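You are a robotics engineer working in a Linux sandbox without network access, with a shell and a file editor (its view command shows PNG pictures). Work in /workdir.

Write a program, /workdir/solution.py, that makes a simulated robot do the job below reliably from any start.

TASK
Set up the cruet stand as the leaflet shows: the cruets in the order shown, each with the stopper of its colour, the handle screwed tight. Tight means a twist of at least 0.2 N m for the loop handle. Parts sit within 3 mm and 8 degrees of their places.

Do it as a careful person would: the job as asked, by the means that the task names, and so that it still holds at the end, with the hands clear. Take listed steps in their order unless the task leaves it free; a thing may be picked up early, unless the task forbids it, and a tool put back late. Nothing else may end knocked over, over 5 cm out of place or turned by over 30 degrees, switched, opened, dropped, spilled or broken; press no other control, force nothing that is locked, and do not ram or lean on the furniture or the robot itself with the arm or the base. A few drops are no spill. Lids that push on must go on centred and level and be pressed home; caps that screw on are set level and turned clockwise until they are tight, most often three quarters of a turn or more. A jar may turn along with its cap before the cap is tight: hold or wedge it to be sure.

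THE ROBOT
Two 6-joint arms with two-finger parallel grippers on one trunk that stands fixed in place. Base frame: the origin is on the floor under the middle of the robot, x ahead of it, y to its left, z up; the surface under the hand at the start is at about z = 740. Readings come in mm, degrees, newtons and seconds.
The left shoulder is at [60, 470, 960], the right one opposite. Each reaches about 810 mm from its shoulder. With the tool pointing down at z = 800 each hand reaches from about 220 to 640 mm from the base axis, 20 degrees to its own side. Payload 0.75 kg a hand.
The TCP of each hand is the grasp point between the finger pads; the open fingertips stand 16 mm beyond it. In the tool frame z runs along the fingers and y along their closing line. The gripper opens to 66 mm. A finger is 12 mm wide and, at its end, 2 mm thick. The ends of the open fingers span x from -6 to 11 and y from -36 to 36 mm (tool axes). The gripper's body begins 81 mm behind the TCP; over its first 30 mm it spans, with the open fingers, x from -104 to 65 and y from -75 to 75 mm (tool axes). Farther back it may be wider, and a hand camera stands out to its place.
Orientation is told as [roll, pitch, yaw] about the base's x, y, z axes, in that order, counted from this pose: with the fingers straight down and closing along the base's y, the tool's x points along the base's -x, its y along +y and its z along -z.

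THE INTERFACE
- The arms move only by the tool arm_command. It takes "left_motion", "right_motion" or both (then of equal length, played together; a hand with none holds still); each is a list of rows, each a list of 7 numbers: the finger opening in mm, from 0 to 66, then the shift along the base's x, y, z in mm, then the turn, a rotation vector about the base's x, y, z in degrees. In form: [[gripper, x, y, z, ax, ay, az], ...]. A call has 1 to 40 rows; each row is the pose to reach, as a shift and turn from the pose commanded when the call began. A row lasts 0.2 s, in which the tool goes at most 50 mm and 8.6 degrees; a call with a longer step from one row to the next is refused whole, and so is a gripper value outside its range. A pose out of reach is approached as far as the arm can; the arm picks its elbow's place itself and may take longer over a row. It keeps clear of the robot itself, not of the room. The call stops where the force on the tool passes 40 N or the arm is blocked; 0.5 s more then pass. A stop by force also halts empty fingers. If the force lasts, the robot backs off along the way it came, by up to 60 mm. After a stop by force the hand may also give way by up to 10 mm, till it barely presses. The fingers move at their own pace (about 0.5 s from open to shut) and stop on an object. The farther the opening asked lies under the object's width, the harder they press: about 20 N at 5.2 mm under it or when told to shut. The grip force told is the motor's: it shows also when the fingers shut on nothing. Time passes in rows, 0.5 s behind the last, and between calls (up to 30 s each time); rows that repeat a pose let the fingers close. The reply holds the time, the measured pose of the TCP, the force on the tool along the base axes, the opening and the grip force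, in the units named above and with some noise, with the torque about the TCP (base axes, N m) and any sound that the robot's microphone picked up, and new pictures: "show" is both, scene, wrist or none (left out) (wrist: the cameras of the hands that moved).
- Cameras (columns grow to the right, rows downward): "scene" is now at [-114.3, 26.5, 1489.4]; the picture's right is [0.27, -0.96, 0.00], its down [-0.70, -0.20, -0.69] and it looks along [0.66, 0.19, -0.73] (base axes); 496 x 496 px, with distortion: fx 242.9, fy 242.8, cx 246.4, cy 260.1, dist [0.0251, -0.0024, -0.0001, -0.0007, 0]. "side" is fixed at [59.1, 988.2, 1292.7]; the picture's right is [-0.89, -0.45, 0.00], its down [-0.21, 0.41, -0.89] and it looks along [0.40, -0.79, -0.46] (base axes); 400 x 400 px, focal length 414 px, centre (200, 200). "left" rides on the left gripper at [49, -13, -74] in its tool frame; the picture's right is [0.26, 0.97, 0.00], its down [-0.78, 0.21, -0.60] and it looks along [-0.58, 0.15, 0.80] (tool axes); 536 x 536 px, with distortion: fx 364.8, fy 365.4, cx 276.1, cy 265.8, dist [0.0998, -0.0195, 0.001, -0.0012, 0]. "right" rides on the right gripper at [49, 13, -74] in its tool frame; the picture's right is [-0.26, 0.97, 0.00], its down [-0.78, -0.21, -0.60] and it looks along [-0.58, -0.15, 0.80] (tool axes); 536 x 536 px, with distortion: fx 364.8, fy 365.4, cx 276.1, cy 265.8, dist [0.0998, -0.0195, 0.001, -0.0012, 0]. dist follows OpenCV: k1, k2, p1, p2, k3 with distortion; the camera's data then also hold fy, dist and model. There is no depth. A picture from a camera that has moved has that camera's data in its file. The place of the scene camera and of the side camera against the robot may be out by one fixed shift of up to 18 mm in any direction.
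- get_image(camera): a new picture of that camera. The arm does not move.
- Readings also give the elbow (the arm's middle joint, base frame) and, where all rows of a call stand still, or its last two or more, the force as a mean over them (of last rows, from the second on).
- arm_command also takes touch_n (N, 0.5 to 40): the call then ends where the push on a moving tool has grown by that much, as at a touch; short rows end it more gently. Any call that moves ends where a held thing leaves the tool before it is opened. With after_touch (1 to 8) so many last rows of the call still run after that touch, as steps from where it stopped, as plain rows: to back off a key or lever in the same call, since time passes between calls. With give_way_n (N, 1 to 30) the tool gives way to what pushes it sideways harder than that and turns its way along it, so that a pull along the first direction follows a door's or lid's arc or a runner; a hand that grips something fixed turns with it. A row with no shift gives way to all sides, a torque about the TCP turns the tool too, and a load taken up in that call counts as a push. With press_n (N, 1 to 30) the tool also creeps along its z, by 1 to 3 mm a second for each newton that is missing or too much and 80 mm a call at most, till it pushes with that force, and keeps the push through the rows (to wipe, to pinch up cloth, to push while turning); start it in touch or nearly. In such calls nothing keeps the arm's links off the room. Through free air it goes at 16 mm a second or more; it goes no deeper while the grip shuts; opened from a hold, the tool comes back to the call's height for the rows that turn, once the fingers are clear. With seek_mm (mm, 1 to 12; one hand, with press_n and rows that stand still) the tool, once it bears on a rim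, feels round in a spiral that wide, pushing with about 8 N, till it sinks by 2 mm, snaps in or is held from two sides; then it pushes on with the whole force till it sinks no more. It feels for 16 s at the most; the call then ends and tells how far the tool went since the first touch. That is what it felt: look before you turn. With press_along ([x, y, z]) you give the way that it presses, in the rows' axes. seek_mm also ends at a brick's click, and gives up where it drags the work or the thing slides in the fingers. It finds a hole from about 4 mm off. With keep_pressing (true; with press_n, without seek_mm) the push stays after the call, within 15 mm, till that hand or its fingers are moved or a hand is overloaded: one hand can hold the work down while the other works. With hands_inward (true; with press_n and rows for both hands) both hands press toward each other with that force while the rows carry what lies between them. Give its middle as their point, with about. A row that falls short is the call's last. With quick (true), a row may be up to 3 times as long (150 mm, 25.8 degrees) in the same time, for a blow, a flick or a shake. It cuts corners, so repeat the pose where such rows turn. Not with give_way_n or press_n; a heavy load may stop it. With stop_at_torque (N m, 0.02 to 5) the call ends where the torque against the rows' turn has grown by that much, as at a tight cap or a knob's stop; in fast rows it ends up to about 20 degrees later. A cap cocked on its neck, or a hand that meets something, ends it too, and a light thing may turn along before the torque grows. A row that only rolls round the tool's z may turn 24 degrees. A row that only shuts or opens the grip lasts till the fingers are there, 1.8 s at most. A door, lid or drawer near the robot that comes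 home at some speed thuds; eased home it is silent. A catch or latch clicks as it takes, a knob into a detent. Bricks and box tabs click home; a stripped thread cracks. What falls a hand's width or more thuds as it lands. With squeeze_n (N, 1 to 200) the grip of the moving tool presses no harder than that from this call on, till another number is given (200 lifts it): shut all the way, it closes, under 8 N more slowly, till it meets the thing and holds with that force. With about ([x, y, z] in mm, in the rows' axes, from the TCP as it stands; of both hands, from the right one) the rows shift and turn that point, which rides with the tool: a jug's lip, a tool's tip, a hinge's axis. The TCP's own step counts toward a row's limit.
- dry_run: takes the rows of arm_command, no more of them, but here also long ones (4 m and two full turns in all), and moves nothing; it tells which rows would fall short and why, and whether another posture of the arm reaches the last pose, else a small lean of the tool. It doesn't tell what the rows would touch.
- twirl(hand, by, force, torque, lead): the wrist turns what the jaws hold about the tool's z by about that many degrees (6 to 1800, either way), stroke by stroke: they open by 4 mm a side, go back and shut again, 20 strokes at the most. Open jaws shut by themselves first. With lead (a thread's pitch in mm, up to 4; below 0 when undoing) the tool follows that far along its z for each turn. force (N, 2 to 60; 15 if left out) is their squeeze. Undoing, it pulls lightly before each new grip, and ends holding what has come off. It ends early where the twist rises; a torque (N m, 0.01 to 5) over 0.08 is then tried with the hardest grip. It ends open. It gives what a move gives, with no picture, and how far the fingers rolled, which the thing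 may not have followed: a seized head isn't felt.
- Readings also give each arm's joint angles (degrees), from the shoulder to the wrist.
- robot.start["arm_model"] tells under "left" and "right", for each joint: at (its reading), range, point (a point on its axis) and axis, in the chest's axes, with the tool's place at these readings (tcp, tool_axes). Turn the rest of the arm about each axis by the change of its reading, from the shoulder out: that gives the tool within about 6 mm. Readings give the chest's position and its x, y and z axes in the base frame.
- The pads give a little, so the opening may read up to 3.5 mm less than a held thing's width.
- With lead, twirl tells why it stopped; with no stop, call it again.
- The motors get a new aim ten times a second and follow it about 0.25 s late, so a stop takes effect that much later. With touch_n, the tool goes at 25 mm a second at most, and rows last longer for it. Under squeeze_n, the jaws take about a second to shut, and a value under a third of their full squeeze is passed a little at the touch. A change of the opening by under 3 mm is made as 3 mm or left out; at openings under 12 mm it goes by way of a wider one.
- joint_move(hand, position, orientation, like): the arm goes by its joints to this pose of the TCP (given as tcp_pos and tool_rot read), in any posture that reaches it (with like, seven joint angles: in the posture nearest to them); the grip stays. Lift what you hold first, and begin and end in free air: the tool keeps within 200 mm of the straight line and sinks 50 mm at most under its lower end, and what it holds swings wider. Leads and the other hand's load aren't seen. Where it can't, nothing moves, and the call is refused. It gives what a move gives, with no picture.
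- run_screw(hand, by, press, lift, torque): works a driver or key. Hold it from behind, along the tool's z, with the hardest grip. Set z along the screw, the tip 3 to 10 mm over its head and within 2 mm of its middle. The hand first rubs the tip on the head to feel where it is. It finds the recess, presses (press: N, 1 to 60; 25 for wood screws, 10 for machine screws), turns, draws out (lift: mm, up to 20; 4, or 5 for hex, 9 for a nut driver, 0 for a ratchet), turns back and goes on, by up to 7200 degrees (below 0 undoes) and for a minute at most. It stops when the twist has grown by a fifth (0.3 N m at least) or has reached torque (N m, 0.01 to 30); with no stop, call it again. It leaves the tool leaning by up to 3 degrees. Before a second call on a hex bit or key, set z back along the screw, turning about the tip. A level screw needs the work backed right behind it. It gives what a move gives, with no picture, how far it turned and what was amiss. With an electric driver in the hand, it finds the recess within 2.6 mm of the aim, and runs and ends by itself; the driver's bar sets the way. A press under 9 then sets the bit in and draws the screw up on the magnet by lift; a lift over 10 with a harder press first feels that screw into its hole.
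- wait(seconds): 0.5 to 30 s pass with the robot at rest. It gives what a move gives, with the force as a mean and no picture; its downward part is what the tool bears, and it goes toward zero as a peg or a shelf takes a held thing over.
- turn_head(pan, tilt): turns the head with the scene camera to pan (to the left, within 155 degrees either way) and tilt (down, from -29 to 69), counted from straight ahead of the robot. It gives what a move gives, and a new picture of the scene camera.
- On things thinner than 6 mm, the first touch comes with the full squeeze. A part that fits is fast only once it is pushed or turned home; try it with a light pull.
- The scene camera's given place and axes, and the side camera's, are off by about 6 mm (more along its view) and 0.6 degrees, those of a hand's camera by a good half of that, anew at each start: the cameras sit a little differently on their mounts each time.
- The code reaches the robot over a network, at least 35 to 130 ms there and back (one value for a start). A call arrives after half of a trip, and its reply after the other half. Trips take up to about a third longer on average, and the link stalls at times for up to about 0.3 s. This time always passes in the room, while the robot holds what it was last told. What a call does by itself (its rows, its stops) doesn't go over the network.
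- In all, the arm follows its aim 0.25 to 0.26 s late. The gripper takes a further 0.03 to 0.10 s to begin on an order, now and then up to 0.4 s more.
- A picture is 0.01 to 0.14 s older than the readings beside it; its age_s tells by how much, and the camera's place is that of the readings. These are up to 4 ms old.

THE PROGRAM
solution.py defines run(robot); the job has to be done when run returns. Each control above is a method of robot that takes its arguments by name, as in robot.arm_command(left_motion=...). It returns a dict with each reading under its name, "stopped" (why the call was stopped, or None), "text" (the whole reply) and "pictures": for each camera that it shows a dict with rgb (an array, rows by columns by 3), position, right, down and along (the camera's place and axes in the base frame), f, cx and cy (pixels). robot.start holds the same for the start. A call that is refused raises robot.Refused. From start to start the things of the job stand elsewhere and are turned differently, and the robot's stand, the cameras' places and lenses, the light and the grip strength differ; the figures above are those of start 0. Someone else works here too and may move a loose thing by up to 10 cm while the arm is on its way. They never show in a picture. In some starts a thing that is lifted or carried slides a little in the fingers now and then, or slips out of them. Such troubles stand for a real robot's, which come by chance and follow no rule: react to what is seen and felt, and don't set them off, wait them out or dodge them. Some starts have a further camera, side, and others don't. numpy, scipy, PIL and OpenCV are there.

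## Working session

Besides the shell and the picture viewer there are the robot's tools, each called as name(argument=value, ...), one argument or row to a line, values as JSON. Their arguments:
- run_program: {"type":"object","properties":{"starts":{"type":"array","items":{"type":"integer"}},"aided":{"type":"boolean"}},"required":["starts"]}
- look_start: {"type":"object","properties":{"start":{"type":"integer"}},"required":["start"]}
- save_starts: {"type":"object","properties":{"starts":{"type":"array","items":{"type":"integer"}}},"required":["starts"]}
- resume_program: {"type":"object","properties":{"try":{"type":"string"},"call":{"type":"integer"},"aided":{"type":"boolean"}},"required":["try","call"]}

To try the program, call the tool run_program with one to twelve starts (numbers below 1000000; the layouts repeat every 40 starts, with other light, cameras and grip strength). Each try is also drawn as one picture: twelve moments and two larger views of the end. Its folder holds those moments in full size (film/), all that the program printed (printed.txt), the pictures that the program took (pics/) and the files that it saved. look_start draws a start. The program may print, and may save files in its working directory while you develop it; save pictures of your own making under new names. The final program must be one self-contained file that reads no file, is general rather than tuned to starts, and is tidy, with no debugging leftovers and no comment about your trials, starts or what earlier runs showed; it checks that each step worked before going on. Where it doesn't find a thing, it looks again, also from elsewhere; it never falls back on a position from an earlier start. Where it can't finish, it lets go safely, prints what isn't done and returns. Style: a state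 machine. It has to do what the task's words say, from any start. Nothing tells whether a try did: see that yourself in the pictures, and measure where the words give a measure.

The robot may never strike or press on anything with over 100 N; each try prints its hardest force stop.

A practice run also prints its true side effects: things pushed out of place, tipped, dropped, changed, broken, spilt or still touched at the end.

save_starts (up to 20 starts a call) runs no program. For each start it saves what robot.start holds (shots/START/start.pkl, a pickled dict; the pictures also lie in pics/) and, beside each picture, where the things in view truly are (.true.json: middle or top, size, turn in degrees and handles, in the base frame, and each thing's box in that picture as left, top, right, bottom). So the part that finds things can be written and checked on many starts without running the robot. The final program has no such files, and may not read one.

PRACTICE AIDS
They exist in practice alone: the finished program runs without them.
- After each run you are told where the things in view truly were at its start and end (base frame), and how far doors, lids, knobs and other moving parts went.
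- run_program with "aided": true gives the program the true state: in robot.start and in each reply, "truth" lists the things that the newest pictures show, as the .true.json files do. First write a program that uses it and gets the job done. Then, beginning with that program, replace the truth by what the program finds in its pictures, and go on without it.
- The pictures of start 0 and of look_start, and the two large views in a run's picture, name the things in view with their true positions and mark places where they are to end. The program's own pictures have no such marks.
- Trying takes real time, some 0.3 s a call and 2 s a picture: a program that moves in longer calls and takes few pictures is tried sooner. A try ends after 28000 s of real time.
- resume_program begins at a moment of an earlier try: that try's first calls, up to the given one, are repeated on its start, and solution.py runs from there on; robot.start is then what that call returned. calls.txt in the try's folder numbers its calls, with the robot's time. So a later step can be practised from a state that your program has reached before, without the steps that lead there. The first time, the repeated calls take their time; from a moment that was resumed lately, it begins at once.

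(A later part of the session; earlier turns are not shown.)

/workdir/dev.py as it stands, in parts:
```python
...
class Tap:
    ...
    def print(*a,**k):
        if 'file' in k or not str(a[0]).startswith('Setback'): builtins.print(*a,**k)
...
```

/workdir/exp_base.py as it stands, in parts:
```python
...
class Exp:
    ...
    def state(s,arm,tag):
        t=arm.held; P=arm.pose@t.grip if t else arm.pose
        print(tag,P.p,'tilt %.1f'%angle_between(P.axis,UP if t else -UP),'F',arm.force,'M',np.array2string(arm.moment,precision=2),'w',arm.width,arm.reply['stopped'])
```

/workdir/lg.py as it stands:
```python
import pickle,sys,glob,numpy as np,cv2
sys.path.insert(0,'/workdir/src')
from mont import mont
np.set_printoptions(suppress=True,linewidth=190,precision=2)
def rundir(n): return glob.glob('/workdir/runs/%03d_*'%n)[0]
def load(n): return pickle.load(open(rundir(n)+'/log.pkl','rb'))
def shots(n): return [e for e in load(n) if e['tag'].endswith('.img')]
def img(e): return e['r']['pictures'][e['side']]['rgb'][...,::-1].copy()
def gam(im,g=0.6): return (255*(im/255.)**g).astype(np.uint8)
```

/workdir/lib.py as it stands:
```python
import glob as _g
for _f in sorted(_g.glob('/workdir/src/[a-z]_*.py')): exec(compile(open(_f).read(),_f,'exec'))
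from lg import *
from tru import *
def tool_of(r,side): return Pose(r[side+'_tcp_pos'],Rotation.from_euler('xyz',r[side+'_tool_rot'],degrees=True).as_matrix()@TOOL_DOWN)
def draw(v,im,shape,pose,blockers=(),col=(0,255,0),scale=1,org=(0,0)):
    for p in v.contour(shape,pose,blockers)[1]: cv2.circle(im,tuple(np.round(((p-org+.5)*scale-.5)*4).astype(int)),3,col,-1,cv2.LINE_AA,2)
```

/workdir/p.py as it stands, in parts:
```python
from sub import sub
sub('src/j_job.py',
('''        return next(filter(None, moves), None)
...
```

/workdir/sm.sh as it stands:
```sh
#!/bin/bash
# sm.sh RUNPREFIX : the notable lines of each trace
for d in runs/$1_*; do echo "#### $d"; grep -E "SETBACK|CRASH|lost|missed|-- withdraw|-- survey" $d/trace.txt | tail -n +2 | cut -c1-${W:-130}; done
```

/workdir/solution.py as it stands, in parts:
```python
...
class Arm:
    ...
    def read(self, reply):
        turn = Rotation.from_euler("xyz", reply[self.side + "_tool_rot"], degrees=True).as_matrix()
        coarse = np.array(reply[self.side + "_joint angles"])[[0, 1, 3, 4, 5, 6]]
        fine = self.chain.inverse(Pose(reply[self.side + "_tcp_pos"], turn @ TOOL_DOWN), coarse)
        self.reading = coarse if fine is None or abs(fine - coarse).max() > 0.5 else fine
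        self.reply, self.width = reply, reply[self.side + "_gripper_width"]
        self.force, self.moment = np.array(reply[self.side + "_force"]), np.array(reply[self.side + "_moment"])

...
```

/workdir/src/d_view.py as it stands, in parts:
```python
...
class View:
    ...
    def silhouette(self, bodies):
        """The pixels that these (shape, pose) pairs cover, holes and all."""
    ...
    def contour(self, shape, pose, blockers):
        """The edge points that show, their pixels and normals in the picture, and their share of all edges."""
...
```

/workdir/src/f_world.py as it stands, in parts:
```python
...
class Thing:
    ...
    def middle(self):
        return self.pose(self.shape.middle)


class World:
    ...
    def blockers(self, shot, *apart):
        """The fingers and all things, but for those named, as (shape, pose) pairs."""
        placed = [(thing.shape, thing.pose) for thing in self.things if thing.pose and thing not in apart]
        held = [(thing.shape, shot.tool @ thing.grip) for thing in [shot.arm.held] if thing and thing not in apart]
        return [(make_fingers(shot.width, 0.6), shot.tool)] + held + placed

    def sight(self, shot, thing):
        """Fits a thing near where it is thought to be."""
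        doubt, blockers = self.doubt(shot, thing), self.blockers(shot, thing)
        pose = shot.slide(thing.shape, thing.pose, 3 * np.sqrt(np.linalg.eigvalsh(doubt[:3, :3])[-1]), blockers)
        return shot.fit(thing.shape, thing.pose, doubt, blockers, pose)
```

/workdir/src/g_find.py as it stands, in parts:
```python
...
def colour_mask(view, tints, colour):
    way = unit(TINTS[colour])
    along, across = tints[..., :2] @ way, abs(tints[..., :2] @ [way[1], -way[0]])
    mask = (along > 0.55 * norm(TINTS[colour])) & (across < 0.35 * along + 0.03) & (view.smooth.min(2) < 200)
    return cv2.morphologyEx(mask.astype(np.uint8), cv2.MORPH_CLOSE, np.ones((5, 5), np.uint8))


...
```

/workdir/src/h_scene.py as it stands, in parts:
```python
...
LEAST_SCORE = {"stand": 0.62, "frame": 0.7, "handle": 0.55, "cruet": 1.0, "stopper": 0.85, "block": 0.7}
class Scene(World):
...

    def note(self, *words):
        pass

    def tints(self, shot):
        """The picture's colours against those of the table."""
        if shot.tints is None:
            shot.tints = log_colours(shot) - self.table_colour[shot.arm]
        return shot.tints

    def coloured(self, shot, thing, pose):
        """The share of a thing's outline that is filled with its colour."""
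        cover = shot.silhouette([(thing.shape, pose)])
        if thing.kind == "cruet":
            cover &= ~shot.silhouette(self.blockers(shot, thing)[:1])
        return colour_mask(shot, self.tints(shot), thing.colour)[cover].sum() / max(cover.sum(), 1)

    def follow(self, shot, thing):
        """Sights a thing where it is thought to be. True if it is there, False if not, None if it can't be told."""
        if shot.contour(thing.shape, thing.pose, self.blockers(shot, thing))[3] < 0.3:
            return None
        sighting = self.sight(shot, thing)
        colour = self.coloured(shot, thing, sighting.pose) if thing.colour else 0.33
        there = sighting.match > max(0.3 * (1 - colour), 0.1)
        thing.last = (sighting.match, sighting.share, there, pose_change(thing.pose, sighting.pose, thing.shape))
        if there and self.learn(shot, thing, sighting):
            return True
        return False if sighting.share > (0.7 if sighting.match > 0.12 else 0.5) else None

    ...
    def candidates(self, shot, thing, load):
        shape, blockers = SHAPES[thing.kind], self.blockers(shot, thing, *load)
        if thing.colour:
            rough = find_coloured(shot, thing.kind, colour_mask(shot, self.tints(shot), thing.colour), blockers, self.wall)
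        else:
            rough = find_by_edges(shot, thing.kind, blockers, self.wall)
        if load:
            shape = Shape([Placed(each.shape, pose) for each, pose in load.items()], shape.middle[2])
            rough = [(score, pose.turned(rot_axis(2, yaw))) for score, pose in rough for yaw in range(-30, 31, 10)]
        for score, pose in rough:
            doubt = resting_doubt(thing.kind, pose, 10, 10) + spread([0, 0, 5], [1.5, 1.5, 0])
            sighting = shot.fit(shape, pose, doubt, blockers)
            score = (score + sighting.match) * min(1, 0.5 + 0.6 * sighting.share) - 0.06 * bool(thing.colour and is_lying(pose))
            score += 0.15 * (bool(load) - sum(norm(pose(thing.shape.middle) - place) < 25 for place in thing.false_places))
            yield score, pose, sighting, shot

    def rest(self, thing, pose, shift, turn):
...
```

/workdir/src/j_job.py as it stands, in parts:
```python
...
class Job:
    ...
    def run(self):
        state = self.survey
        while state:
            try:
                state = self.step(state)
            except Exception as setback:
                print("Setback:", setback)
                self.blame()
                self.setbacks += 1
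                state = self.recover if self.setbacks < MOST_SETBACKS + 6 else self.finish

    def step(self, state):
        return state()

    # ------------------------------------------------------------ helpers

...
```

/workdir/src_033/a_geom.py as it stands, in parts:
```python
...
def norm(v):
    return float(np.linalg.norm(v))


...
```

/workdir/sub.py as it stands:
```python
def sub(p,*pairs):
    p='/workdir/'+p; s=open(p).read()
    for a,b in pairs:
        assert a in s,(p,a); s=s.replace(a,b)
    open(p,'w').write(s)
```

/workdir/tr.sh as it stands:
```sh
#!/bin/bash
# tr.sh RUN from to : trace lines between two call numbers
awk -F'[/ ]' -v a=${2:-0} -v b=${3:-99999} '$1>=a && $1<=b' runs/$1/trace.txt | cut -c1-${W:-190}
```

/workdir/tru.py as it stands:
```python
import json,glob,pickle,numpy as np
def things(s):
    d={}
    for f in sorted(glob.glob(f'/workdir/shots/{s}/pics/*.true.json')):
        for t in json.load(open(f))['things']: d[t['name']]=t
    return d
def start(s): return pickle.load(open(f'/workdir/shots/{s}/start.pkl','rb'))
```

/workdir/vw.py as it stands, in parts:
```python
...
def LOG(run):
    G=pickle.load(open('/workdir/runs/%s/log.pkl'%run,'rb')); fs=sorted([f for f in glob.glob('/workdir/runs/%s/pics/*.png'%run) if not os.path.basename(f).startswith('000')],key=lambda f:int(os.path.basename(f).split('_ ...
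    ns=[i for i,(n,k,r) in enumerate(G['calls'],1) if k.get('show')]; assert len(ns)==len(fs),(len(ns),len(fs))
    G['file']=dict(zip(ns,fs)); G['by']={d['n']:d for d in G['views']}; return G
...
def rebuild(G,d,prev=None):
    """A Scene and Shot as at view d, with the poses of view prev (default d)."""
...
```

View /workdir/runs/036_start38/film.png

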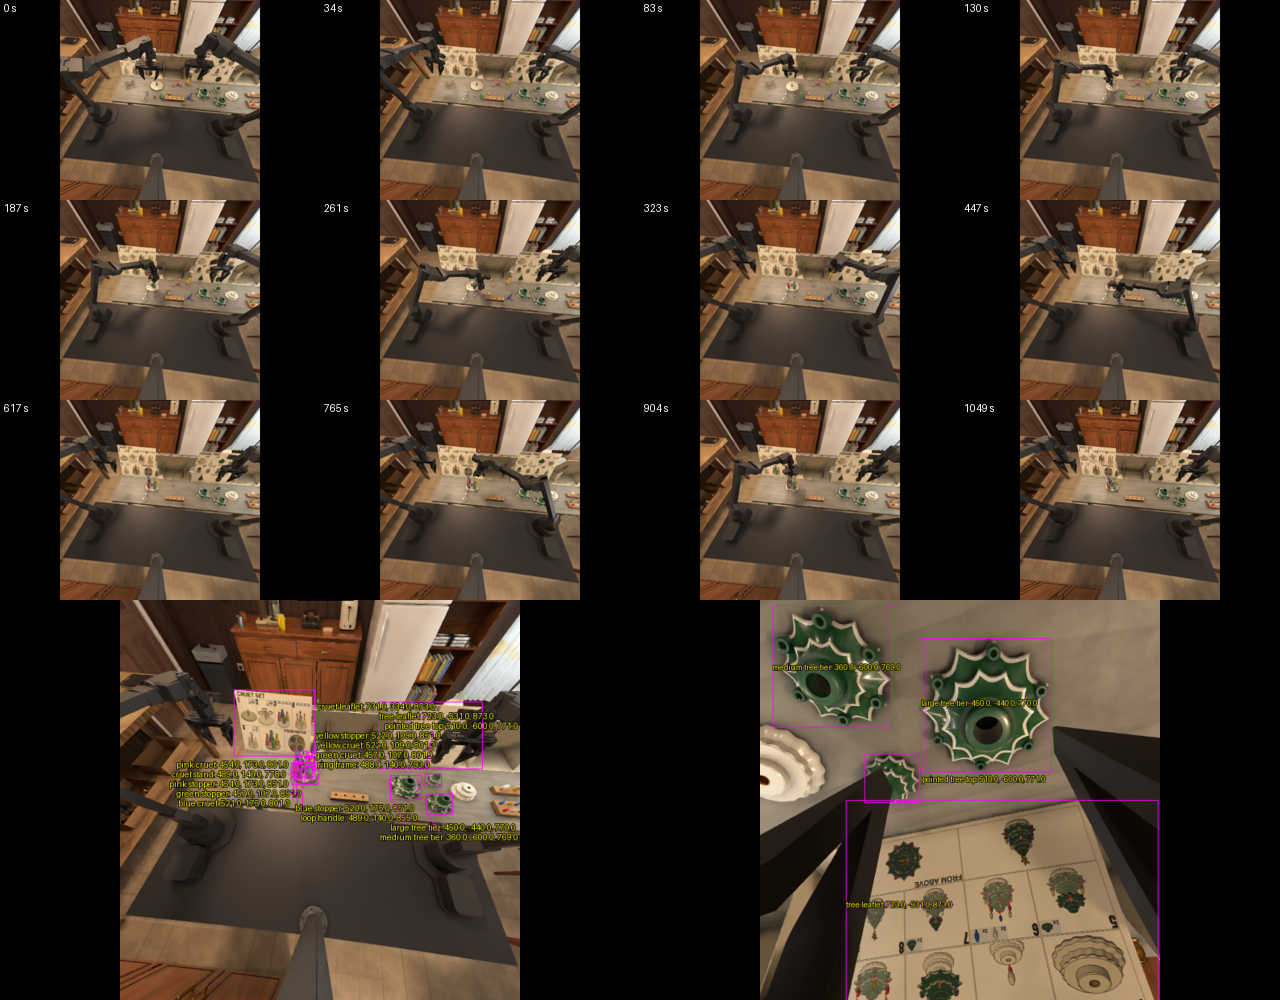

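```bash
cd /workdir && ./sm.sh 036 | cut -c1-130; grep -h "sought" runs/036_start*/trace.txt; grep -h " tight " runs/036_start*/trace.txt; python3 - <<'E'
import pickle,glob
for f in sorted(glob.glob('runs/036_start*/log.pkl')):
    L=pickle.load(open(f,'rb')); first={}; last={}
    for n,k,r in L['calls']:
        for t in r.get('truth',[]):
            if 'leaflet' in t['name'] or 'block' in t['name'] or 'tree' in t['name']: first.setdefault(t['name'],t); last[t['name']]=t
    print(f[5:16],[(n,first[n]['centre'],last[n]['centre'],first[n]['yaw'],last[n]['yaw']) for n in first if first[n]['centre']!=last[n]['centre'] or first[n]['yaw']!=last[n]['yaw']])
E
```

```text
#### runs/036_start26
#### runs/036_start29
#### runs/036_start30
274/70    missed yellow stopper (-0.02 1.00 False [-1.3 -0.6 -1.9 -0.   0.1 -0. ])
274/70    lost yellow stopper
274/70 -- withdraw T[543, 207] y32 t90 z739
275/70 -- survey 
295/80    missed green cruet (0.44 0.88 True [ 2.1 -2.   4.4 -0.2  0.9  0.2])
299/82 -- withdraw T[543, 207] y32 t90 z739
315/85 !! SETBACK the fingers closed to 17.2 mm on the yellow stopper
#### runs/036_start31
112/31 !! SETBACK the left arm was stopped: stopped in row 4 (left hand): the held thing
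117/32 -- survey 
137/42 -- survey 
#### runs/036_start32
69/22 -- withdraw T[582, 292] y-161 t0 z740
223/55 -- withdraw T[460, -32] y21 t0 z740
454/103 !! SETBACK the fingers met something over the green stopper
466/106 !! SETBACK the fingers met something over the green stopper
475/109    missed green stopper (0.07 0.92 False [-0.2  0.4 -1.9  0.4  0.4 -0.2])
479/110    missed green stopper (0.10 1.00 False [ 1.1 -2.3 -4.  -0.2  0.5  0.6])
479/110    lost green stopper
479/110 -- withdraw T[545, -93] y101 t0 z740
480/110 -- survey 
#### runs/036_start33
178/46 -- withdraw T[565, -139] y38 t0 z740
199/53 !! SETBACK the yellow cruet did not go home
263/65 !! SETBACK the pink cruet did not go home
#### runs/036_start34
#### runs/036_start35
37/16    missed frame (0.03 0.71 False [-3.2  2.  -0.5  0.2  0.1  0.1])
37/16    lost frame
37/16 -- withdraw T[500, 260] y-54 t0 z740
38/16 -- survey 
#### runs/036_start36
274/61 !! SETBACK the pink stopper did not go home
#### runs/036_start37
156/38 -- withdraw T[434, -168] y-171 t0 z740
#### runs/036_start38
25/11    missed yellow stopper (0.09 0.70 False [-6.6  4.4 -2.1  0.3 -0.3 -1.3])
#### runs/036_start39
505/115    sought handle [-0.7  2.2  2.1]
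594/140    sought handle [-3.5  1.2  3.2]
575/124    tight [ 0.3 -1.5  3.1] 0.31
496/119    tight [-0.2 -0.3 -0.6] 0.77
551/131    tight [-0.5 -0.2  0.6] 0.59
636/155    tight [ 0.4 -0.1 -0.4] 0.17
658/149    tight [-0.2 -0.1  0.7] 0.56
622/135    tight [-0.7 -0.   0.9] 0.51
476/113    tight [-0.1  0.2 -0.7] 0.70
547/131    tight [-0.1 -0.1  0.4] 0.65
566/123    tight [-0.3 -0.1  0.3] 0.45
557/127    tight [-0.1 -0.3  0.2] 0.60
571/136    tight [-0.1 -0.1  0.5] 0.19
494/113    tight [-0.2  0.  -0.1] 0.59
036_start26 []
036_start29 []
036_start30 []
036_start31 []
036_start32 [('large tree tier', [500.0, -490.0, 770.0], [505.0, -489.0, 770.0], -79.0, -77.0)]
036_start33 []
036_start34 []
036_start35 []
036_start36 []
036_start37 []
036_start38 []
036_start39 []
```

```bash
cd /workdir && python3 - <<'E'
import pickle,glob
L=pickle.load(open('runs/036_start32/log.pkl','rb')); prev=None
for i,(n,k,r) in enumerate(L['calls'],1):
    for t in r.get('truth',[]):
        if t['name']=='large tree tier' and t['centre']!=prev: prev=t['centre']; print(i,prev,t['size'])
E
W=150 ./tr.sh 036_start32 440 520 | grep -v held; grep MOVE runs/036_start32/trace.txt | cut -c1-140
```

```text
3 [500.0, -490.0, 770.0] [161.0, 158.0, 61.0]
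453 [501.0, -490.0, 770.0] [161.0, 158.0, 61.0]
465 [503.0, -489.0, 770.0] [161.0, 158.0, 61.0]
478 [504.0, -489.0, 770.0] [161.0, 158.0, 61.0]
479 [505.0, -489.0, 770.0] [161.0, 158.0, 61.0]
440/99    down yellow stopper [0.1 0.6 0.2]
441/100    in yellow stopper [0.4 1.  0.2] 1.10
447/101    after T[475, 84] y-87 t0 z832 [473.2  86.2 852.4] True stand T[441, 117] y3 t0 z740 ([440.  119.3 740.2] 0.49)
447/101 == MOVE green stopper right 38 45 cost 8.14 from [ 438.6 -494.2  760. ]  to None None T[545, -93] y101 t0 z740
454/103 !! SETBACK the fingers met something over the green stopper
454/103 -- recover T[545, -93] y101 t0 z740
459/104 == MOVE green stopper right 28 45 cost 8.31 from [ 438.8 -493.1  760. ]  to None None T[545, -93] y101 t0 z740
466/106 !! SETBACK the fingers met something over the green stopper
466/106 -- recover T[545, -93] y101 t0 z740
471/107 == MOVE green stopper right 46 45 cost 8.69 from [ 438.6 -493.6  760. ]  to None None T[545, -93] y101 t0 z740
475/109    missed green stopper (0.07 0.92 False [-0.2  0.4 -1.9  0.4  0.4 -0.2])
479/110    missed green stopper (0.10 1.00 False [ 1.1 -2.3 -4.  -0.2  0.5  0.6])
479/110    find green stopper None
479/110    lost green stopper
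479/110 -- withdraw T[545, -93] y101 t0 z740
480/110 -- survey 
501/120    find green stopper (1.01 [543.2 -91.6 740. ] False)
501/120 == MOVE green stopper right -36 270 cost 7.50 from [544.7 -90.9 760. ]  to None None T[545, -93] y101 t0 z740
510/123 -- grip T[545, -93] y101 t0 z740
510/123    grip green stopper [ 0.8 -0.7 -0.4] [-0.1  0.2 -0.1]
514/124 -- carry T[544, -94] y101 t1 z843
515/124 -- insert T[408, 82] y102 t0 z936
520/126    entry green stopper [-0.3 -0.  17.7]
23/10 == MOVE stand left 20 270 cost 1.17 from [490.3  94.9 780. ]  to [434.  115.4 740. ] False T[493, 93] y2 t0 z740
50/19 == MOVE frame left 15 0 cost 3.52 from [579.7 293.2 750. ]  to None None T[583, 292] y-161 t0 z740
70/22 == MOVE frame left 0 270 cost 4.31 from [579.6 293.6 750. ]  to None None T[582, 292] y-161 t0 z740
99/30 == MOVE green cruet left 30 330 cost 2.01 from [456.7 -30.3 789.9]  to None None T[459, -32] y-48 t0 z740
134/38 == MOVE pink cruet left 48 300 cost 5.63 from [ 490.5 -116.2  789.9]  to None None T[493, -118] y97 t0 z740
171/46 == MOVE blue cruet right 20 30 cost 8.61 from [ 588. -215.  790.]  to [460. -28. 740.] False T[590, -217] y5 t0 z740
204/52 == MOVE blue cruet left 30 240 cost 2.07 from [458.6 -30.2 790. ]  to None None T[460, -32] y21 t0 z740
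224/55 == MOVE blue cruet left 20 270 cost 2.28 from [458.5 -30.1 790. ]  to None None T[460, -32] y21 t0 z740
278/63 == MOVE yellow cruet right 40 105 cost 5.94 from [ 390.5 -304.4  790. ]  to None None T[391, -306] y117 t0 z740
307/71 == MOVE blue stopper left 15 255 cost 2.93 from [444.3 236.1 760. ]  to None None T[447, 235] y107 t0 z740
352/79 == MOVE pink stopper left -90 180 cost 13.88 from [360.2 -17.7 750.5] lying to [548.6 260.5 747.5] True T[361, -20] y149 t90 z740
379/85 == MOVE pink stopper left 46 0 cost 5.83 from [558.7 279.4 750.3] lying to None None T[564, 275] y169 t90 z736
411/93 == MOVE yellow stopper right 46 15 cost 10.32 from [613.7 -31.5 760.1]  to None None T[615, -34] y-147 t0 z740
447/101 == MOVE green stopper right 38 45 cost 8.14 from [ 438.6 -494.2  760. ]  to None None T[545, -93] y101 t0 z740
459/104 == MOVE green stopper right 28 45 cost 8.31 from [ 438.8 -493.1  760. ]  to None None T[545, -93] y101 t0 z740
471/107 == MOVE green stopper right 46 45 cost 8.69 from [ 438.6 -493.6  760. ]  to None None T[545, -93] y101 t0 z740
501/120 == MOVE green stopper right -36 270 cost 7.50 from [544.7 -90.9 760. ]  to None None T[545, -93] y101 t0 z740
531/128 == MOVE handle left 52 0 cost 11.70 from [413.6 302.5 749.1] lying to [368. 256. 740.] False T[416, 301] y-93 t96 z730
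557/134 == MOVE handle left 0 0 cost 1.85 from [367.7 254.3 790. ]  to None None T[371, 254] y-41 t0 z740
```

```bash
cd /workdir && W=150 ./tr.sh 036_start32 0 30 | grep find; grep -h "find green stopper" runs/03[2346]_start*/trace.txt | awk '{print $5}' | tr -d '(' | sort -n | paste -sd' '; python3 vw.py 036_start32 448 476 460
```

```text
23/10    find blue cruet (1.34 [ 591.5 -228.8  740. ] False)
23/10    find yellow cruet (1.58 [ 392.9 -309.1  740. ] False)
23/10    find green cruet (1.30 [465.4 -37.3 740. ] False)
23/10    find pink cruet (1.44 [ 493.6 -117.3  740. ] False)
23/10    find stand (1.06 [491.  94. 740.] False)
23/10    find frame (1.18 [578.  293.5 740. ] False)
23/10    find block (1.08 [ 356.  -141.5  740. ] False)
23/10    find blue stopper (1.32 [443.1 235.4 740. ] False)
23/10    find yellow stopper (1.05 [613.1 -31.8 740. ] False)
23/10    find green stopper (1.03 [ 440.4 -497.7  740. ] False)
23/10    find pink stopper (1.24 [348.4 -37.3 747.5] True)
23/10    find handle (0.77 [461.2 301.  753.8] True)
None None 0.89 0.92 0.95 0.97 1.01 1.01 1.02 1.02 1.03 1.06 1.07 1.13 1.14 1.17 1.17 1.17 1.17 1.19 1.19 1.20 1.20 1.21 1.22 1.22 1.25 1.25 1.26 1.27 1.27 1.27 1.29 1.29 1.29 1.30 1.30 1.30 1.31 1.31 1.31 1.31 1.33 1.34 1.34 1.36 1.36 1.37 1.39
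```

View /workdir/v/a.jpg

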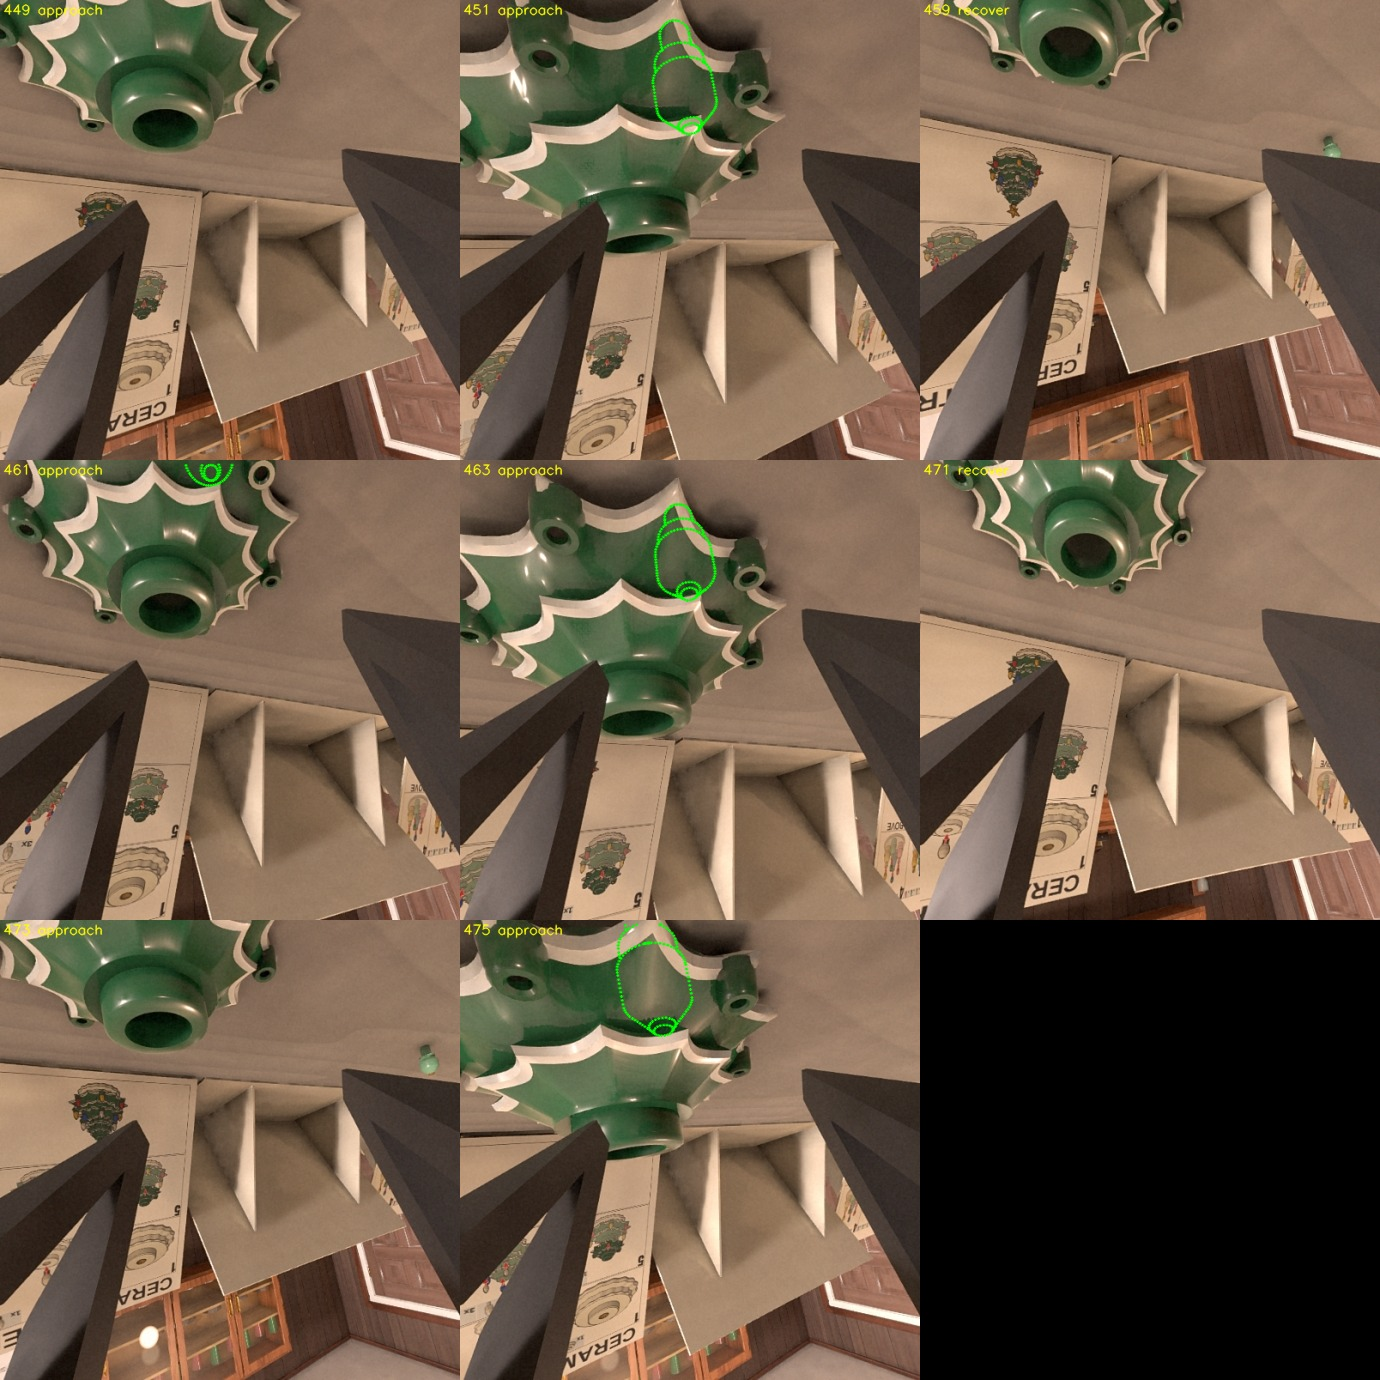

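```bash
cd /workdir && cat > t51.py <<'E'
from vw import *
from multiprocessing import Pool
def ring(sc,shot,t,pose):
    cover=shot.silhouette([(t.shape,pose)]); r=np.sqrt(cover.sum())
    far=ndimage.distance_transform_edt(~cover); rim=(far>0.15*r+1)&(far<0.6*r)
    rim&=~ndimage.binary_dilation(shot.silhouette(sc.blockers(shot,t)),iterations=2)
    m=colour_mask(shot,sc.tints(shot),t.colour); return m[cover].mean(),m[rim].sum()/max(rim.sum(),1)
def go(run):
    G=LOG(run); out=[]
    prev=next(d for d in G['views'] if len(d['poses'])>=11)
    for d in G['views'][:10]:
        sc,shot,things=rebuild(G,d,prev)
        for name in('green stopper','green cruet'):
            t=things[name]; T=prev['truth'].get(name)
            if not T: continue
            best={}
            for score,pose,s,_ in sc.candidates(shot,t,{}):
                if score>0.75:
                    key=tuple(np.round(pose(t.shape.middle)[:2]/40)); 
                    if key not in best or score>best[key][0]: best[key]=(score,pose,s)
            for score,pose,s in best.values():
                ok=norm(pose(t.shape.middle)[:2]-T['centre'][:2])<35
                out.append((run,d['n'],name,ok,round(score,2),round(s.match,2),*np.round(ring(sc,shot,t,s.pose),2),pose.p[:2].round()))
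    return out
if __name__=='__main__':
    runs=sorted(os.path.basename(r) for r in glob.glob('runs/03[346]_start*'))
    R=[x for o in Pool(2).map(go,runs) for x in o]; pickle.dump(R,open('t51.pkl','wb'))
    for x in R:
        if not x[3]: print(*x)
    tr=np.array([x[4:8] for x in R if x[3]]); print(len(tr),np.percentile(tr,[1,5,50,95,99,100],axis=0))
E
time python3 t51.py 2>&1 | tail -50
```

```text
034_start27 19 green stopper False 0.78 0.17 0.68 0.21 [ 437. -462.]
034_start28 21 green stopper False 0.77 0.15 0.87 0.2 [ 366. -536.]
036_start26 5 green stopper False 0.83 0.21 0.88 0.31 [ 586. -174.]
036_start26 5 green stopper False 0.92 0.18 0.9 0.32 [ 613. -191.]
036_start26 15 green cruet False 0.91 0.29 0.79 0.0 [ 531. -133.]
036_start26 21 green stopper False 0.8 0.16 0.69 0.38 [ 509. -526.]
036_start26 23 green cruet False 0.94 0.25 0.82 0.27 [ 544. -530.]
036_start26 23 green cruet False 0.84 0.16 0.82 0.3 [ 464. -532.]
036_start29 7 green cruet False 0.86 0.21 0.68 0.0 [520.  56.]
036_start29 9 green stopper False 0.75 0.11 0.85 0.04 [536.  59.]
036_start29 9 green stopper False 0.79 0.16 0.83 0.01 [525.  65.]
036_start29 15 green cruet False 1.16 0.41 0.77 0.0 [516.   8.]
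036_start29 21 green stopper False 0.95 0.3 0.63 0.22 [ 459. -419.]
036_start29 23 green cruet False 0.78 0.15 0.75 0.01 [ 498. -507.]
036_start30 19 green stopper False 0.81 0.3 0.95 0.0 [ 402. -233.]
036_start30 23 green stopper False 0.86 0.35 0.55 0.33 [ 507. -466.]
036_start31 15 green stopper False 0.8 0.19 0.7 0.0 [ 478. -365.]
036_start31 15 green cruet False 0.97 0.3 0.8 0.02 [502.  -3.]
036_start31 17 green stopper False 0.88 0.09 0.82 0.0 [500.  -5.]
036_start32 5 green cruet False 0.84 0.2 0.71 0.06 [444. -36.]
036_start32 7 green cruet False 0.84 0.2 0.83 0.0 [455. -39.]
036_start32 19 green stopper False 0.84 0.2 0.88 0.13 [ 419. -474.]
036_start32 23 green stopper False 1.03 0.25 0.86 0.3 [ 433. -505.]
036_start33 15 green stopper False 0.82 0.53 0.79 0.04 [ 537. -127.]
036_start34 5 green cruet False 0.94 0.25 0.93 0.01 [ 583. -145.]
036_start34 15 green cruet False 0.88 0.24 0.9 0.0 [ 606. -134.]
036_start34 17 green cruet False 1.05 0.3 0.82 0.0 [ 599. -132.]
036_start34 19 green cruet False 0.8 0.19 0.76 0.0 [ 594. -143.]
036_start35 5 green stopper False 0.91 0.24 0.66 0.0 [627. 200.]
036_start35 7 green stopper False 0.78 0.2 0.7 0.06 [626. 363.]
036_start35 19 green stopper False 0.8 0.28 0.95 0.03 [249. -97.]
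036_start35 19 green cruet False 0.85 0.39 0.86 0.0 [ 293. -114.]
036_start36 5 green stopper False 0.77 0.06 0.9 0.01 [542. -76.]
036_start36 15 green cruet False 1.06 0.3 0.89 0.0 [555. -79.]
036_start36 17 green cruet False 0.82 0.13 0.77 0.0 [550. -87.]
036_start36 19 green stopper False 0.89 0.21 0.77 0.43 [ 422. -464.]
036_start36 23 green stopper False 0.88 0.33 0.59 0.34 [ 514. -478.]
036_start37 5 green stopper False 0.76 0.29 0.96 0.0 [549. -77.]
036_start37 5 green stopper False 0.92 0.3 0.82 0.0 [ 621. -113.]
036_start37 5 green cruet False 1.09 0.32 0.87 0.0 [524. -75.]
036_start37 17 green cruet False 0.86 0.24 0.69 0.0 [516. -91.]
036_start38 5 green stopper False 0.8 0.08 0.85 0.0 [363. -24.]
036_start38 15 green stopper False 0.77 0.37 0.57 0.0 [339.  43.]
036_start39 15 green cruet False 0.98 0.29 0.78 0.0 [500.  27.]
221 [[0.78 0.17 0.41 0.  ]
 [0.82 0.23 0.58 0.  ]
 [1.2  0.45 0.75 0.  ]
 [1.39 0.6  0.86 0.  ]
 [1.52 0.65 0.9  0.02]
 [1.57 0.67 0.94 0.05]]
real	0m50.941s
user	1m32.078s
sys	0m1.285s
```

```bash
cd /workdir && grep -h mounts runs/03[2346]_start*/trace.txt | grep -oE "\] [0-9.]+\)" | tr -d '])' | sort -n | paste -sd' ' | cut -c1-300; python3 -m pyflakes --version 2>&1; python3 -m pycodestyle --version 2>&1; ./build.sh; awk 'length>120' solution.py | wc -l; awk 'length>130' solution.py | wc -l; cat build.sh; cat lib.py | head -20; python3 - <<'E'
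import re,collections
s=open('/workdir/solution.py').read()
c=collections.Counter(re.findall(r'[A-Za-z_][A-Za-z_0-9]*',s))
names=set(re.findall(r'def (\w+)',s))|set(re.findall(r'class (\w+)',s))|set(re.findall(r'\b[A-Z][A-Z_]+\b',s))|set(re.findall(r'self\.(\w+)',s))|set(re.findall(r'import (\w+)',s))
print([n for n in names if c[n]<2])
E
```

```text
 0.60  0.62  0.63  0.63  0.63  0.64  0.65  0.65  0.65  0.66  0.66  0.67  0.67  0.67  0.67  0.67  0.67  0.67  0.67  0.67  0.67  0.67  0.68  0.68  0.68  0.68  0.68  0.68  0.69  0.69  0.70  0.70  0.70  0.70  0.70  0.70  0.70  0.71  0.71  0.71  0.71  0.71  0.71  0.71  0.71  0.71  0.71  0.71  0.71  0.71 
python3.13: No module named pyflakes
python3.13: No module named pycodestyle
37
5
#!/bin/bash
# build.sh [extra files...] : concatenates src/*.py (+ extras) into solution.py
cd /workdir; cat src/[a-z]_*.py "$@" > solution.py
import glob as _g
for _f in sorted(_g.glob('/workdir/src/[a-z]_*.py')): exec(compile(open(_f).read(),_f,'exec'))
from lg import *
from tru import *
def tool_of(r,side): return Pose(r[side+'_tcp_pos'],Rotation.from_euler('xyz',r[side+'_tool_rot'],degrees=True).as_matrix()@TOOL_DOWN)
def draw(v,im,shape,pose,blockers=(),col=(0,255,0),scale=1,org=(0,0)):
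    for p in v.contour(shape,pose,blockers)[1]: cv2.circle(im,tuple(np.round(((p-org+.5)*scale-.5)*4).astype(int)),3,col,-1,cv2.LINE_AA,2)
['INTER_LINEAR', '__matmul__', 'MORPH_ELLIPSE', 'BORDER_REPLICATE', 'numpy', '__call__', 'mount_match', 'force', 'MORPH_CLOSE']
```

```bash
cd /workdir && for f in runs/03[2346]_start*/trace.txt; do awk -v f=$f '/ -- /{st=$3} /== MOVE/{th=$4" "$5} /SETBACK.*(held thi|slipped)/{print substr(f,6,12),$1,st,th}' $f; done | paste -sd'|' | fold -w 200; ls runs | grep -cE "^03[2346]_start"
```

```text
032_start4/t 70/22 grip frame left|032_start6/t 76/26 grip blue cruet|033_start11/ 117/34 grip blue cruet|034_start20/ 125/36 grip yellow cruet|034_start24/ 450/101 grip handle left|034_start27/ 96/29
 grip frame left|036_start31/ 112/31 grip green cruet
42
```

```bash
cd /workdir && cp -r src src_036 && python3 - <<'E'
from sub import sub
sub('src/h_scene.py',
('''        """The share of a thing's outline that is filled with its colour."""
        cover = shot.silhouette([(thing.shape, pose)])
        if thing.kind == "cruet":
            cover &= ~shot.silhouette(self.blockers(shot, thing)[:1])
        return colour_mask(shot, self.tints(shot), thing.colour)[cover].sum() / max(cover.sum(), 1)
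''','''        """The shares of a thing's outline, and of a band around it, that are filled with its colour."""
        cover = shot.silhouette([(thing.shape, pose)])
        distance = cv2.distanceTransform(np.uint8(~cover), cv2.DIST_L2, 3) / np.sqrt(cover.sum() + 1)
        alike = [other for other in self.things if other.colour == thing.colour and other is not thing]
        fingers, *alike = self.blockers(shot, *(other for other in self.things if other not in alike))
        band = (distance > 0.2) & (distance < 0.6) & ~ndimage.binary_dilation(shot.silhouette(alike), iterations=4)
        if thing.kind == "cruet":
            cover &= ~shot.silhouette([fingers])
        mask = colour_mask(shot, self.tints(shot), thing.colour)
        return [mask[region].sum() / max(region.sum(), 1) for region in (cover, band)]
'''),
('''        colour = self.coloured(shot, thing, sighting.pose) if thing.colour else 0.33
        there = sighting.match > max(0.3 * (1 - colour), 0.1)
''','''        inside, around = self.coloured(shot, thing, sighting.pose) if thing.colour else (0.33, 0)
        there = sighting.match > np.clip(0.3 * (1 - inside + 2 * around), 0.1, 0.33)
'''),
('''            yield score, pose, sighting, shot
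''','''            if thing.colour and score > LEAST_SCORE[thing.kind]:  # a patch of something larger is no find
                score -= self.coloured(shot, thing, sighting.pose)[1]
            yield score, pose, sighting, shot
'''))
E
cat > t52.py <<'E'
from vw import *
from multiprocessing import Pool
def go(run):
    G=LOG(run); out=[]
    for d in G['views'][10::3]:
        if d['tag']=='survey': continue
        sc,shot,things=rebuild(G,d)
        for t in things.values():
            T=d['truth'].get(t.name)
            if t.colour and t.pose and T and norm(t.middle-shot.pose.p)<300:
                if shot.contour(t.shape,t.pose,sc.blockers(shot,t))[3]<.5: continue
                s=sc.sight(shot,t); i,a=sc.coloured(shot,t,s.pose)
                old=s.match>max(.3*(1-i),.1); new=s.match>np.clip(.3*(1-i+2*a),.1,.33)
                out.append((run,d['n'],t.name,norm(t.middle[:2]-T['centre'][:2])<25,round(s.match,2),round(i,2),round(a,2),old,new))
    return out
if __name__=='__main__':
    runs=sorted(os.path.basename(r) for r in glob.glob('runs/036_start*'))
    R=[x for o in Pool(2).map(go,runs) for x in o]
    for x in R:
        if x[-1]!=x[-2] or not x[3]: print(*x)
    tr=np.array([x[4:7] for x in R if x[3]]); print(len(tr),np.percentile(tr,[1,5,50,95,99,100],axis=0))
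    G=LOG('036_start32')
    for n in(451,463,475):
        sc,shot,things=rebuild(G,G['by'][n]); t=things['green stopper']; s=sc.sight(shot,t); print(n,s.match,s.share,sc.coloured(shot,t,s.pose),sc.follow(shot,t))
E
time python3 t52.py 2>&1 | tail -30
```

```text
698 [[0.28 0.21 0.  ]
 [0.33 0.48 0.  ]
 [0.48 0.77 0.  ]
 [0.61 0.92 0.01]
 [0.65 0.95 0.05]
 [0.73 0.97 0.12]]
451 0.11516286432743073 1.0 [np.float64(0.7807017543859649), np.float64(0.5496957403651116)] False
463 0.12252712994813919 1.0 [np.float64(0.8224181360201511), np.float64(0.42031686859273065)] False
475 0.17682096362113953 0.8220858895705522 [np.float64(0.5581992850759607), np.float64(0.5370862527180479)] False
real	0m29.764s
user	0m56.602s
sys	0m0.655s
```

```bash
cd /workdir && python3 - <<'E'
import re
for f in ('src/h_scene.py','src/j_job.py'):
    s=open(f).read()
    s=s.replace('''    def note(self, *words):
        pass

''','')
    s=''.join(l for l in s.splitlines(True) if not re.match(r'\s*(self\.(scene\.)?note\(|thing\.last =)',l))
    open(f,'w').write(s)
from sub import sub
sub('src/j_job.py',('''    def step(self, state):
        return state()

''',''),('state = self.step(state)','state = state()'))
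E
grep -n "note\|\.last" src/*.py; awk 'length>120{print FILENAME":"FNR": "$0}' src/*.py
```

```text
src/c_parts.py:51:     stem = [(3, 0), (13.9, 0), (13.9, 3.1), (7.3, 8.1), (5, 45.1), (7.9, 52.2), (4.2, 59.6), (0, 59.6), (0, 12), (3, 12)]
src/e_arm.py:117:         count = int(max((norm(self.chain.forward(goal).p - self.pose.p) + 2 * norm(bulge)) / 32, abs(goal - start).max() / 5.5)) + 3
src/e_arm.py:122:                 if angles is None or angles[4] < 12 or (angles < JOINT_LOW + 4).any() or (angles > JOINT_HIGH - 4).any():
src/e_arm.py:141:             angles[joints] += np.linalg.solve(rates @ rates.T + 0.01 * np.eye(len(joints)), rates @ (goal - pose(point))[ways])
src/e_arm.py:145:         """Joint angles that lower a point of the tool with the wrist at rest, so that it can't stray while the shoulder sticks."""
src/f_world.py:30:         self.covariance = np.diag(np.r_[np.tile(np.r_[JOINT_OFFSETS, LOCAL_ERRORS], len(arms)), np.ones(6 * len(things))] ** 2)
src/g_find.py:50:     return np.median(view.sample(log_colours(view), view.project(points[view.clear(points, blockers)])[None])[0], axis=0)
src/h_scene.py:49:         """Sees how the held thing sits in the fingers, for it may slide and turn there. False if that can't be made out."""
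src/h_scene.py:81:             rough = find_coloured(shot, thing.kind, colour_mask(shot, self.tints(shot), thing.colour), blockers, self.wall)
src/h_scene.py:90:             score = (score + sighting.match) * min(1, 0.5 + 0.6 * sighting.share) - 0.06 * bool(thing.colour and is_lying(pose))
src/h_scene.py:91:             score += 0.15 * (bool(load) - sum(norm(pose(thing.shape.middle) - place) < 25 for place in thing.false_places))
src/h_scene.py:104:         found = [each for shot in shots for each in self.candidates(shot, thing, load) if each[0] > LEAST_SCORE[thing.kind]]
src/h_scene.py:145:         if any(relief(other.shape, other.pose)[footprint].any() for other in self.things if other.pose and other is not thing):
src/h_scene.py:152:         """Whether the picture shows the stand, with all that is on it, at its place. If it is plainly gone, it is sought."""
src/h_scene.py:196:         sightings = [shot.fit(post, Pose(stand.pose.p, rot_axis(2, yaw)), spread(0.4, [0.2, 0.2, 5]), blockers, lengths=(3, 2))
src/h_scene.py:241:         labels, _ = ndimage.label(ndimage.binary_opening((through[0] | footprints) & (MAP[..., 0] < self.wall), iterations=3))
src/h_scene.py:246:             behind = shot.pose.p + (voxels - shot.pose.p) * (shot.pose.p[2] - TABLE) / (shot.pose.p[2] - voxels[..., 2:])
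src/i_plan.py:24:     finger = np.r_[lattice((-1, 9, 0, 2), (-24, 24, 5, 27), 16, -45), lattice((-24, 24, 5, 40), (-24, 24, 5, 40), -45, -81)]
src/i_plan.py:39:         self.height, self.width, self.opening, self.pitch, self.skew, self.aligns = height, width, opening, pitch, 0, True
src/i_plan.py:45:         """Turns the grasp about the vertical for a lying part. All but a stopper swing into line as the fingers close."""
src/i_plan.py:47:         self.pose = self.pose.turned(rot(skew * rot_axis(1, -LYING[kind][0] * np.sign(self.pitch)) @ UP), UP * self.height)
src/i_plan.py:173:         self.thing, self.arm, self.grasp, self.spin, self.destination, self.cost = thing, arm, grasp, spin, destination, cost
src/i_plan.py:255:     others = [(thing, MAP[relief(thing.shape, thing.pose) > 0, :2]) for thing in scene.parts if thing.pose and thing is not stand]
src/j_job.py:9: ENTERED = {"frame": POST_TOP - FRAME_SEAT, "cruet": 20, "stopper": 7, "handle": THREAD + 3}  # from there it finds its way
src/j_job.py:21:         self.stand, self.frame, self.handle, self.block = (Thing(kind) for kind in ("stand", "frame", "handle", "block"))
src/j_job.py:22:         self.cruets, self.stoppers = ({colour: Thing(kind, colour) for colour in TINTS} for kind in ("cruet", "stopper"))
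src/j_job.py:23:         self.scene = Scene(self.arms, [*self.cruets.values(), self.stand, self.frame, self.block, *self.stoppers.values(), self.handle])
src/j_job.py:185:                 scene.table_colour[arm] = np.median([table_colour(shot, scene.blockers(shot)) for shot in shots[-5:]], axis=0)
src/j_job.py:232:         due = sorted((thing for thing in waiting if thing.kind == waiting[0].kind), key=lambda thing: norm(thing.middle - self.stand.middle))
src/j_job.py:314:             return thing.pose and norm(move.tool().p - planned.p) < 20 and norm(rotvec(move.tool().R @ planned.R.T)) < 20
src/j_job.py:320:         if not still_there(for_sure=True) or Terrain(self.scene, [thing]).strikes(move.tool()(hand_points(move.grasp.opening))):
src/j_job.py:384:             cost, move.spin = terrain.best_spin(arm, thing.grip.inverse(), move.grasp.opening, self.seat(thing), self.seat_spins(thing))
src/j_job.py:450:         self.press_down(lambda: arm.sinking(thing.grip.p, self.height_left() - entry + 8), lambda: self.height_left() < entry - 3)
src/j_job.py:451:         if thing is self.handle and self.height_left() > entry - 3 and self.sits(thing, arm.pose @ thing.grip, entry + 2, 4.5):
src/j_job.py:501:         move.spin = min((0, 180), key=lambda spin: norm(rotvec((spun(handle.pose, spin) @ move.grasp.pose).R @ arm.pose.R.T)))
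```

```bash
cd /workdir && grep -h " stroke " runs/03[346]_start*/trace.txt | awk '$4=="False"&&$3>200{print $5}' | sort -n | awk '{a[NR]=$1} END{print NR,a[1],a[2],a[3],a[int(NR*.05)],a[int(NR/2)],a[int(NR*.95)],a[NR-2],a[NR-1],a[NR]}'; for f in runs/03[46]_start*/trace.txt; do echo -n "$(echo $f | cut -c6-16) "; grep -E " (stroke|tighten) [0-9]" $f | awk '{if($2=="stroke") printf "s%d:%s%s ",$3,($4=="True"?"*":""),$5; else printf "t%d:%s ",$3,$4}' | sed 's/.*\(s9[0-9][0-9]\|s8[0-9][0-9]\)/\1/' | cut -c1-150; echo; done | grep .
```

```text
192 -0.10 -0.09 -0.09 -0.07 -0.02 0.03 0.06 0.06 0.08
034_start16 s888:0.03 s1068:-0.05 s1248:-0.02 s1319:*-0.06 t1321:0.33 t1324:0.41 
034_start18 s887:0.05 s1067:-0.04 s1247:0.03 s1275:*-0.07 t1277:0.34 t1280:0.43 
034_start19 s891:0.02 s1071:-0.04 s1250:0.01 s1277:*-0.05 t1280:0.32 t1283:0.43 
034_start20 s888:-0.03 s1068:0.01 s1248:-0.01 s1293:*0.01 t1295:0.35 t1298:0.43 
034_start21 s890:-0.02 s1069:0.01 s1249:-0.06 s1294:*-0.01 t1296:0.35 
034_start22 s888:-0.02 s1068:0.00 s1247:0.02 s1276:*-0.05 t1278:0.38 
034_start23 s888:-0.04 s1068:-0.03 s1248:-0.02 s1289:*-0.01 t1291:0.41 
034_start24 s888:-0.02 s1068:0.00 s1248:-0.01 s1278:*-0.08 t1280:0.35 
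034_start25 s886:-0.09 s1066:0.01 s1245:-0.07 s1295:*-0.02 t1297:0.38 
034_start26 
034_start27 s888:-0.04 s1068:-0.02 s1247:0.00 s1290:*-0.09 t1292:0.32 t1295:0.39 
034_start28 s891:-0.05 s1071:-0.03 s1251:-0.02 s1293:*-0.09 t1295:0.33 t1298:0.37 
036_start26 s888:-0.02 s1068:0.03 s1248:-0.01 s1275:*-0.06 t1277:0.29 t1280:0.39 
036_start29 s888:-0.03 s1068:-0.01 s1248:-0.01 s1293:*0.01 t1295:0.37 
036_start30 s890:-0.02 s1070:0.00 s1250:-0.02 s1291:*-0.05 t1293:0.33 t1296:0.42 
036_start31 s908:-0.02 s1087:-0.02 s1267:0.01 s1292:*-0.05 t1295:0.34 t1298:0.40 
036_start32 s890:-0.07 s1070:-0.05 s1249:-0.04 s1279:*-0.11 t1281:0.37 
036_start33 s890:-0.03 s1069:-0.02 s1248:0.02 s1291:*-0.05 t1293:0.30 t1297:0.35 t1299:0.42 
036_start34 s888:-0.02 s1068:0.04 s1248:-0.04 s1277:*-0.10 t1280:0.33 t1283:0.42 
036_start35 s889:0.02 s1069:0.02 s1248:0.02 s1293:*-0.09 t1295:0.38 
036_start36 s888:-0.00 s1067:-0.00 s1247:-0.01 s1277:*-0.09 t1280:0.27 t1283:0.40 
036_start37 s889:-0.02 s1068:0.01 s1248:-0.02 s1279:*-0.04 t1281:0.43 
036_start38 s889:0.03 s1068:-0.04 s1248:-0.02 s1294:*-0.11 t1296:0.29 t1299:0.42 
036_start39 s888:0.02 s1068:-0.03 s1248:0.01 s1290:*-0.14 t1292:0.32 t1295:0.42 
```

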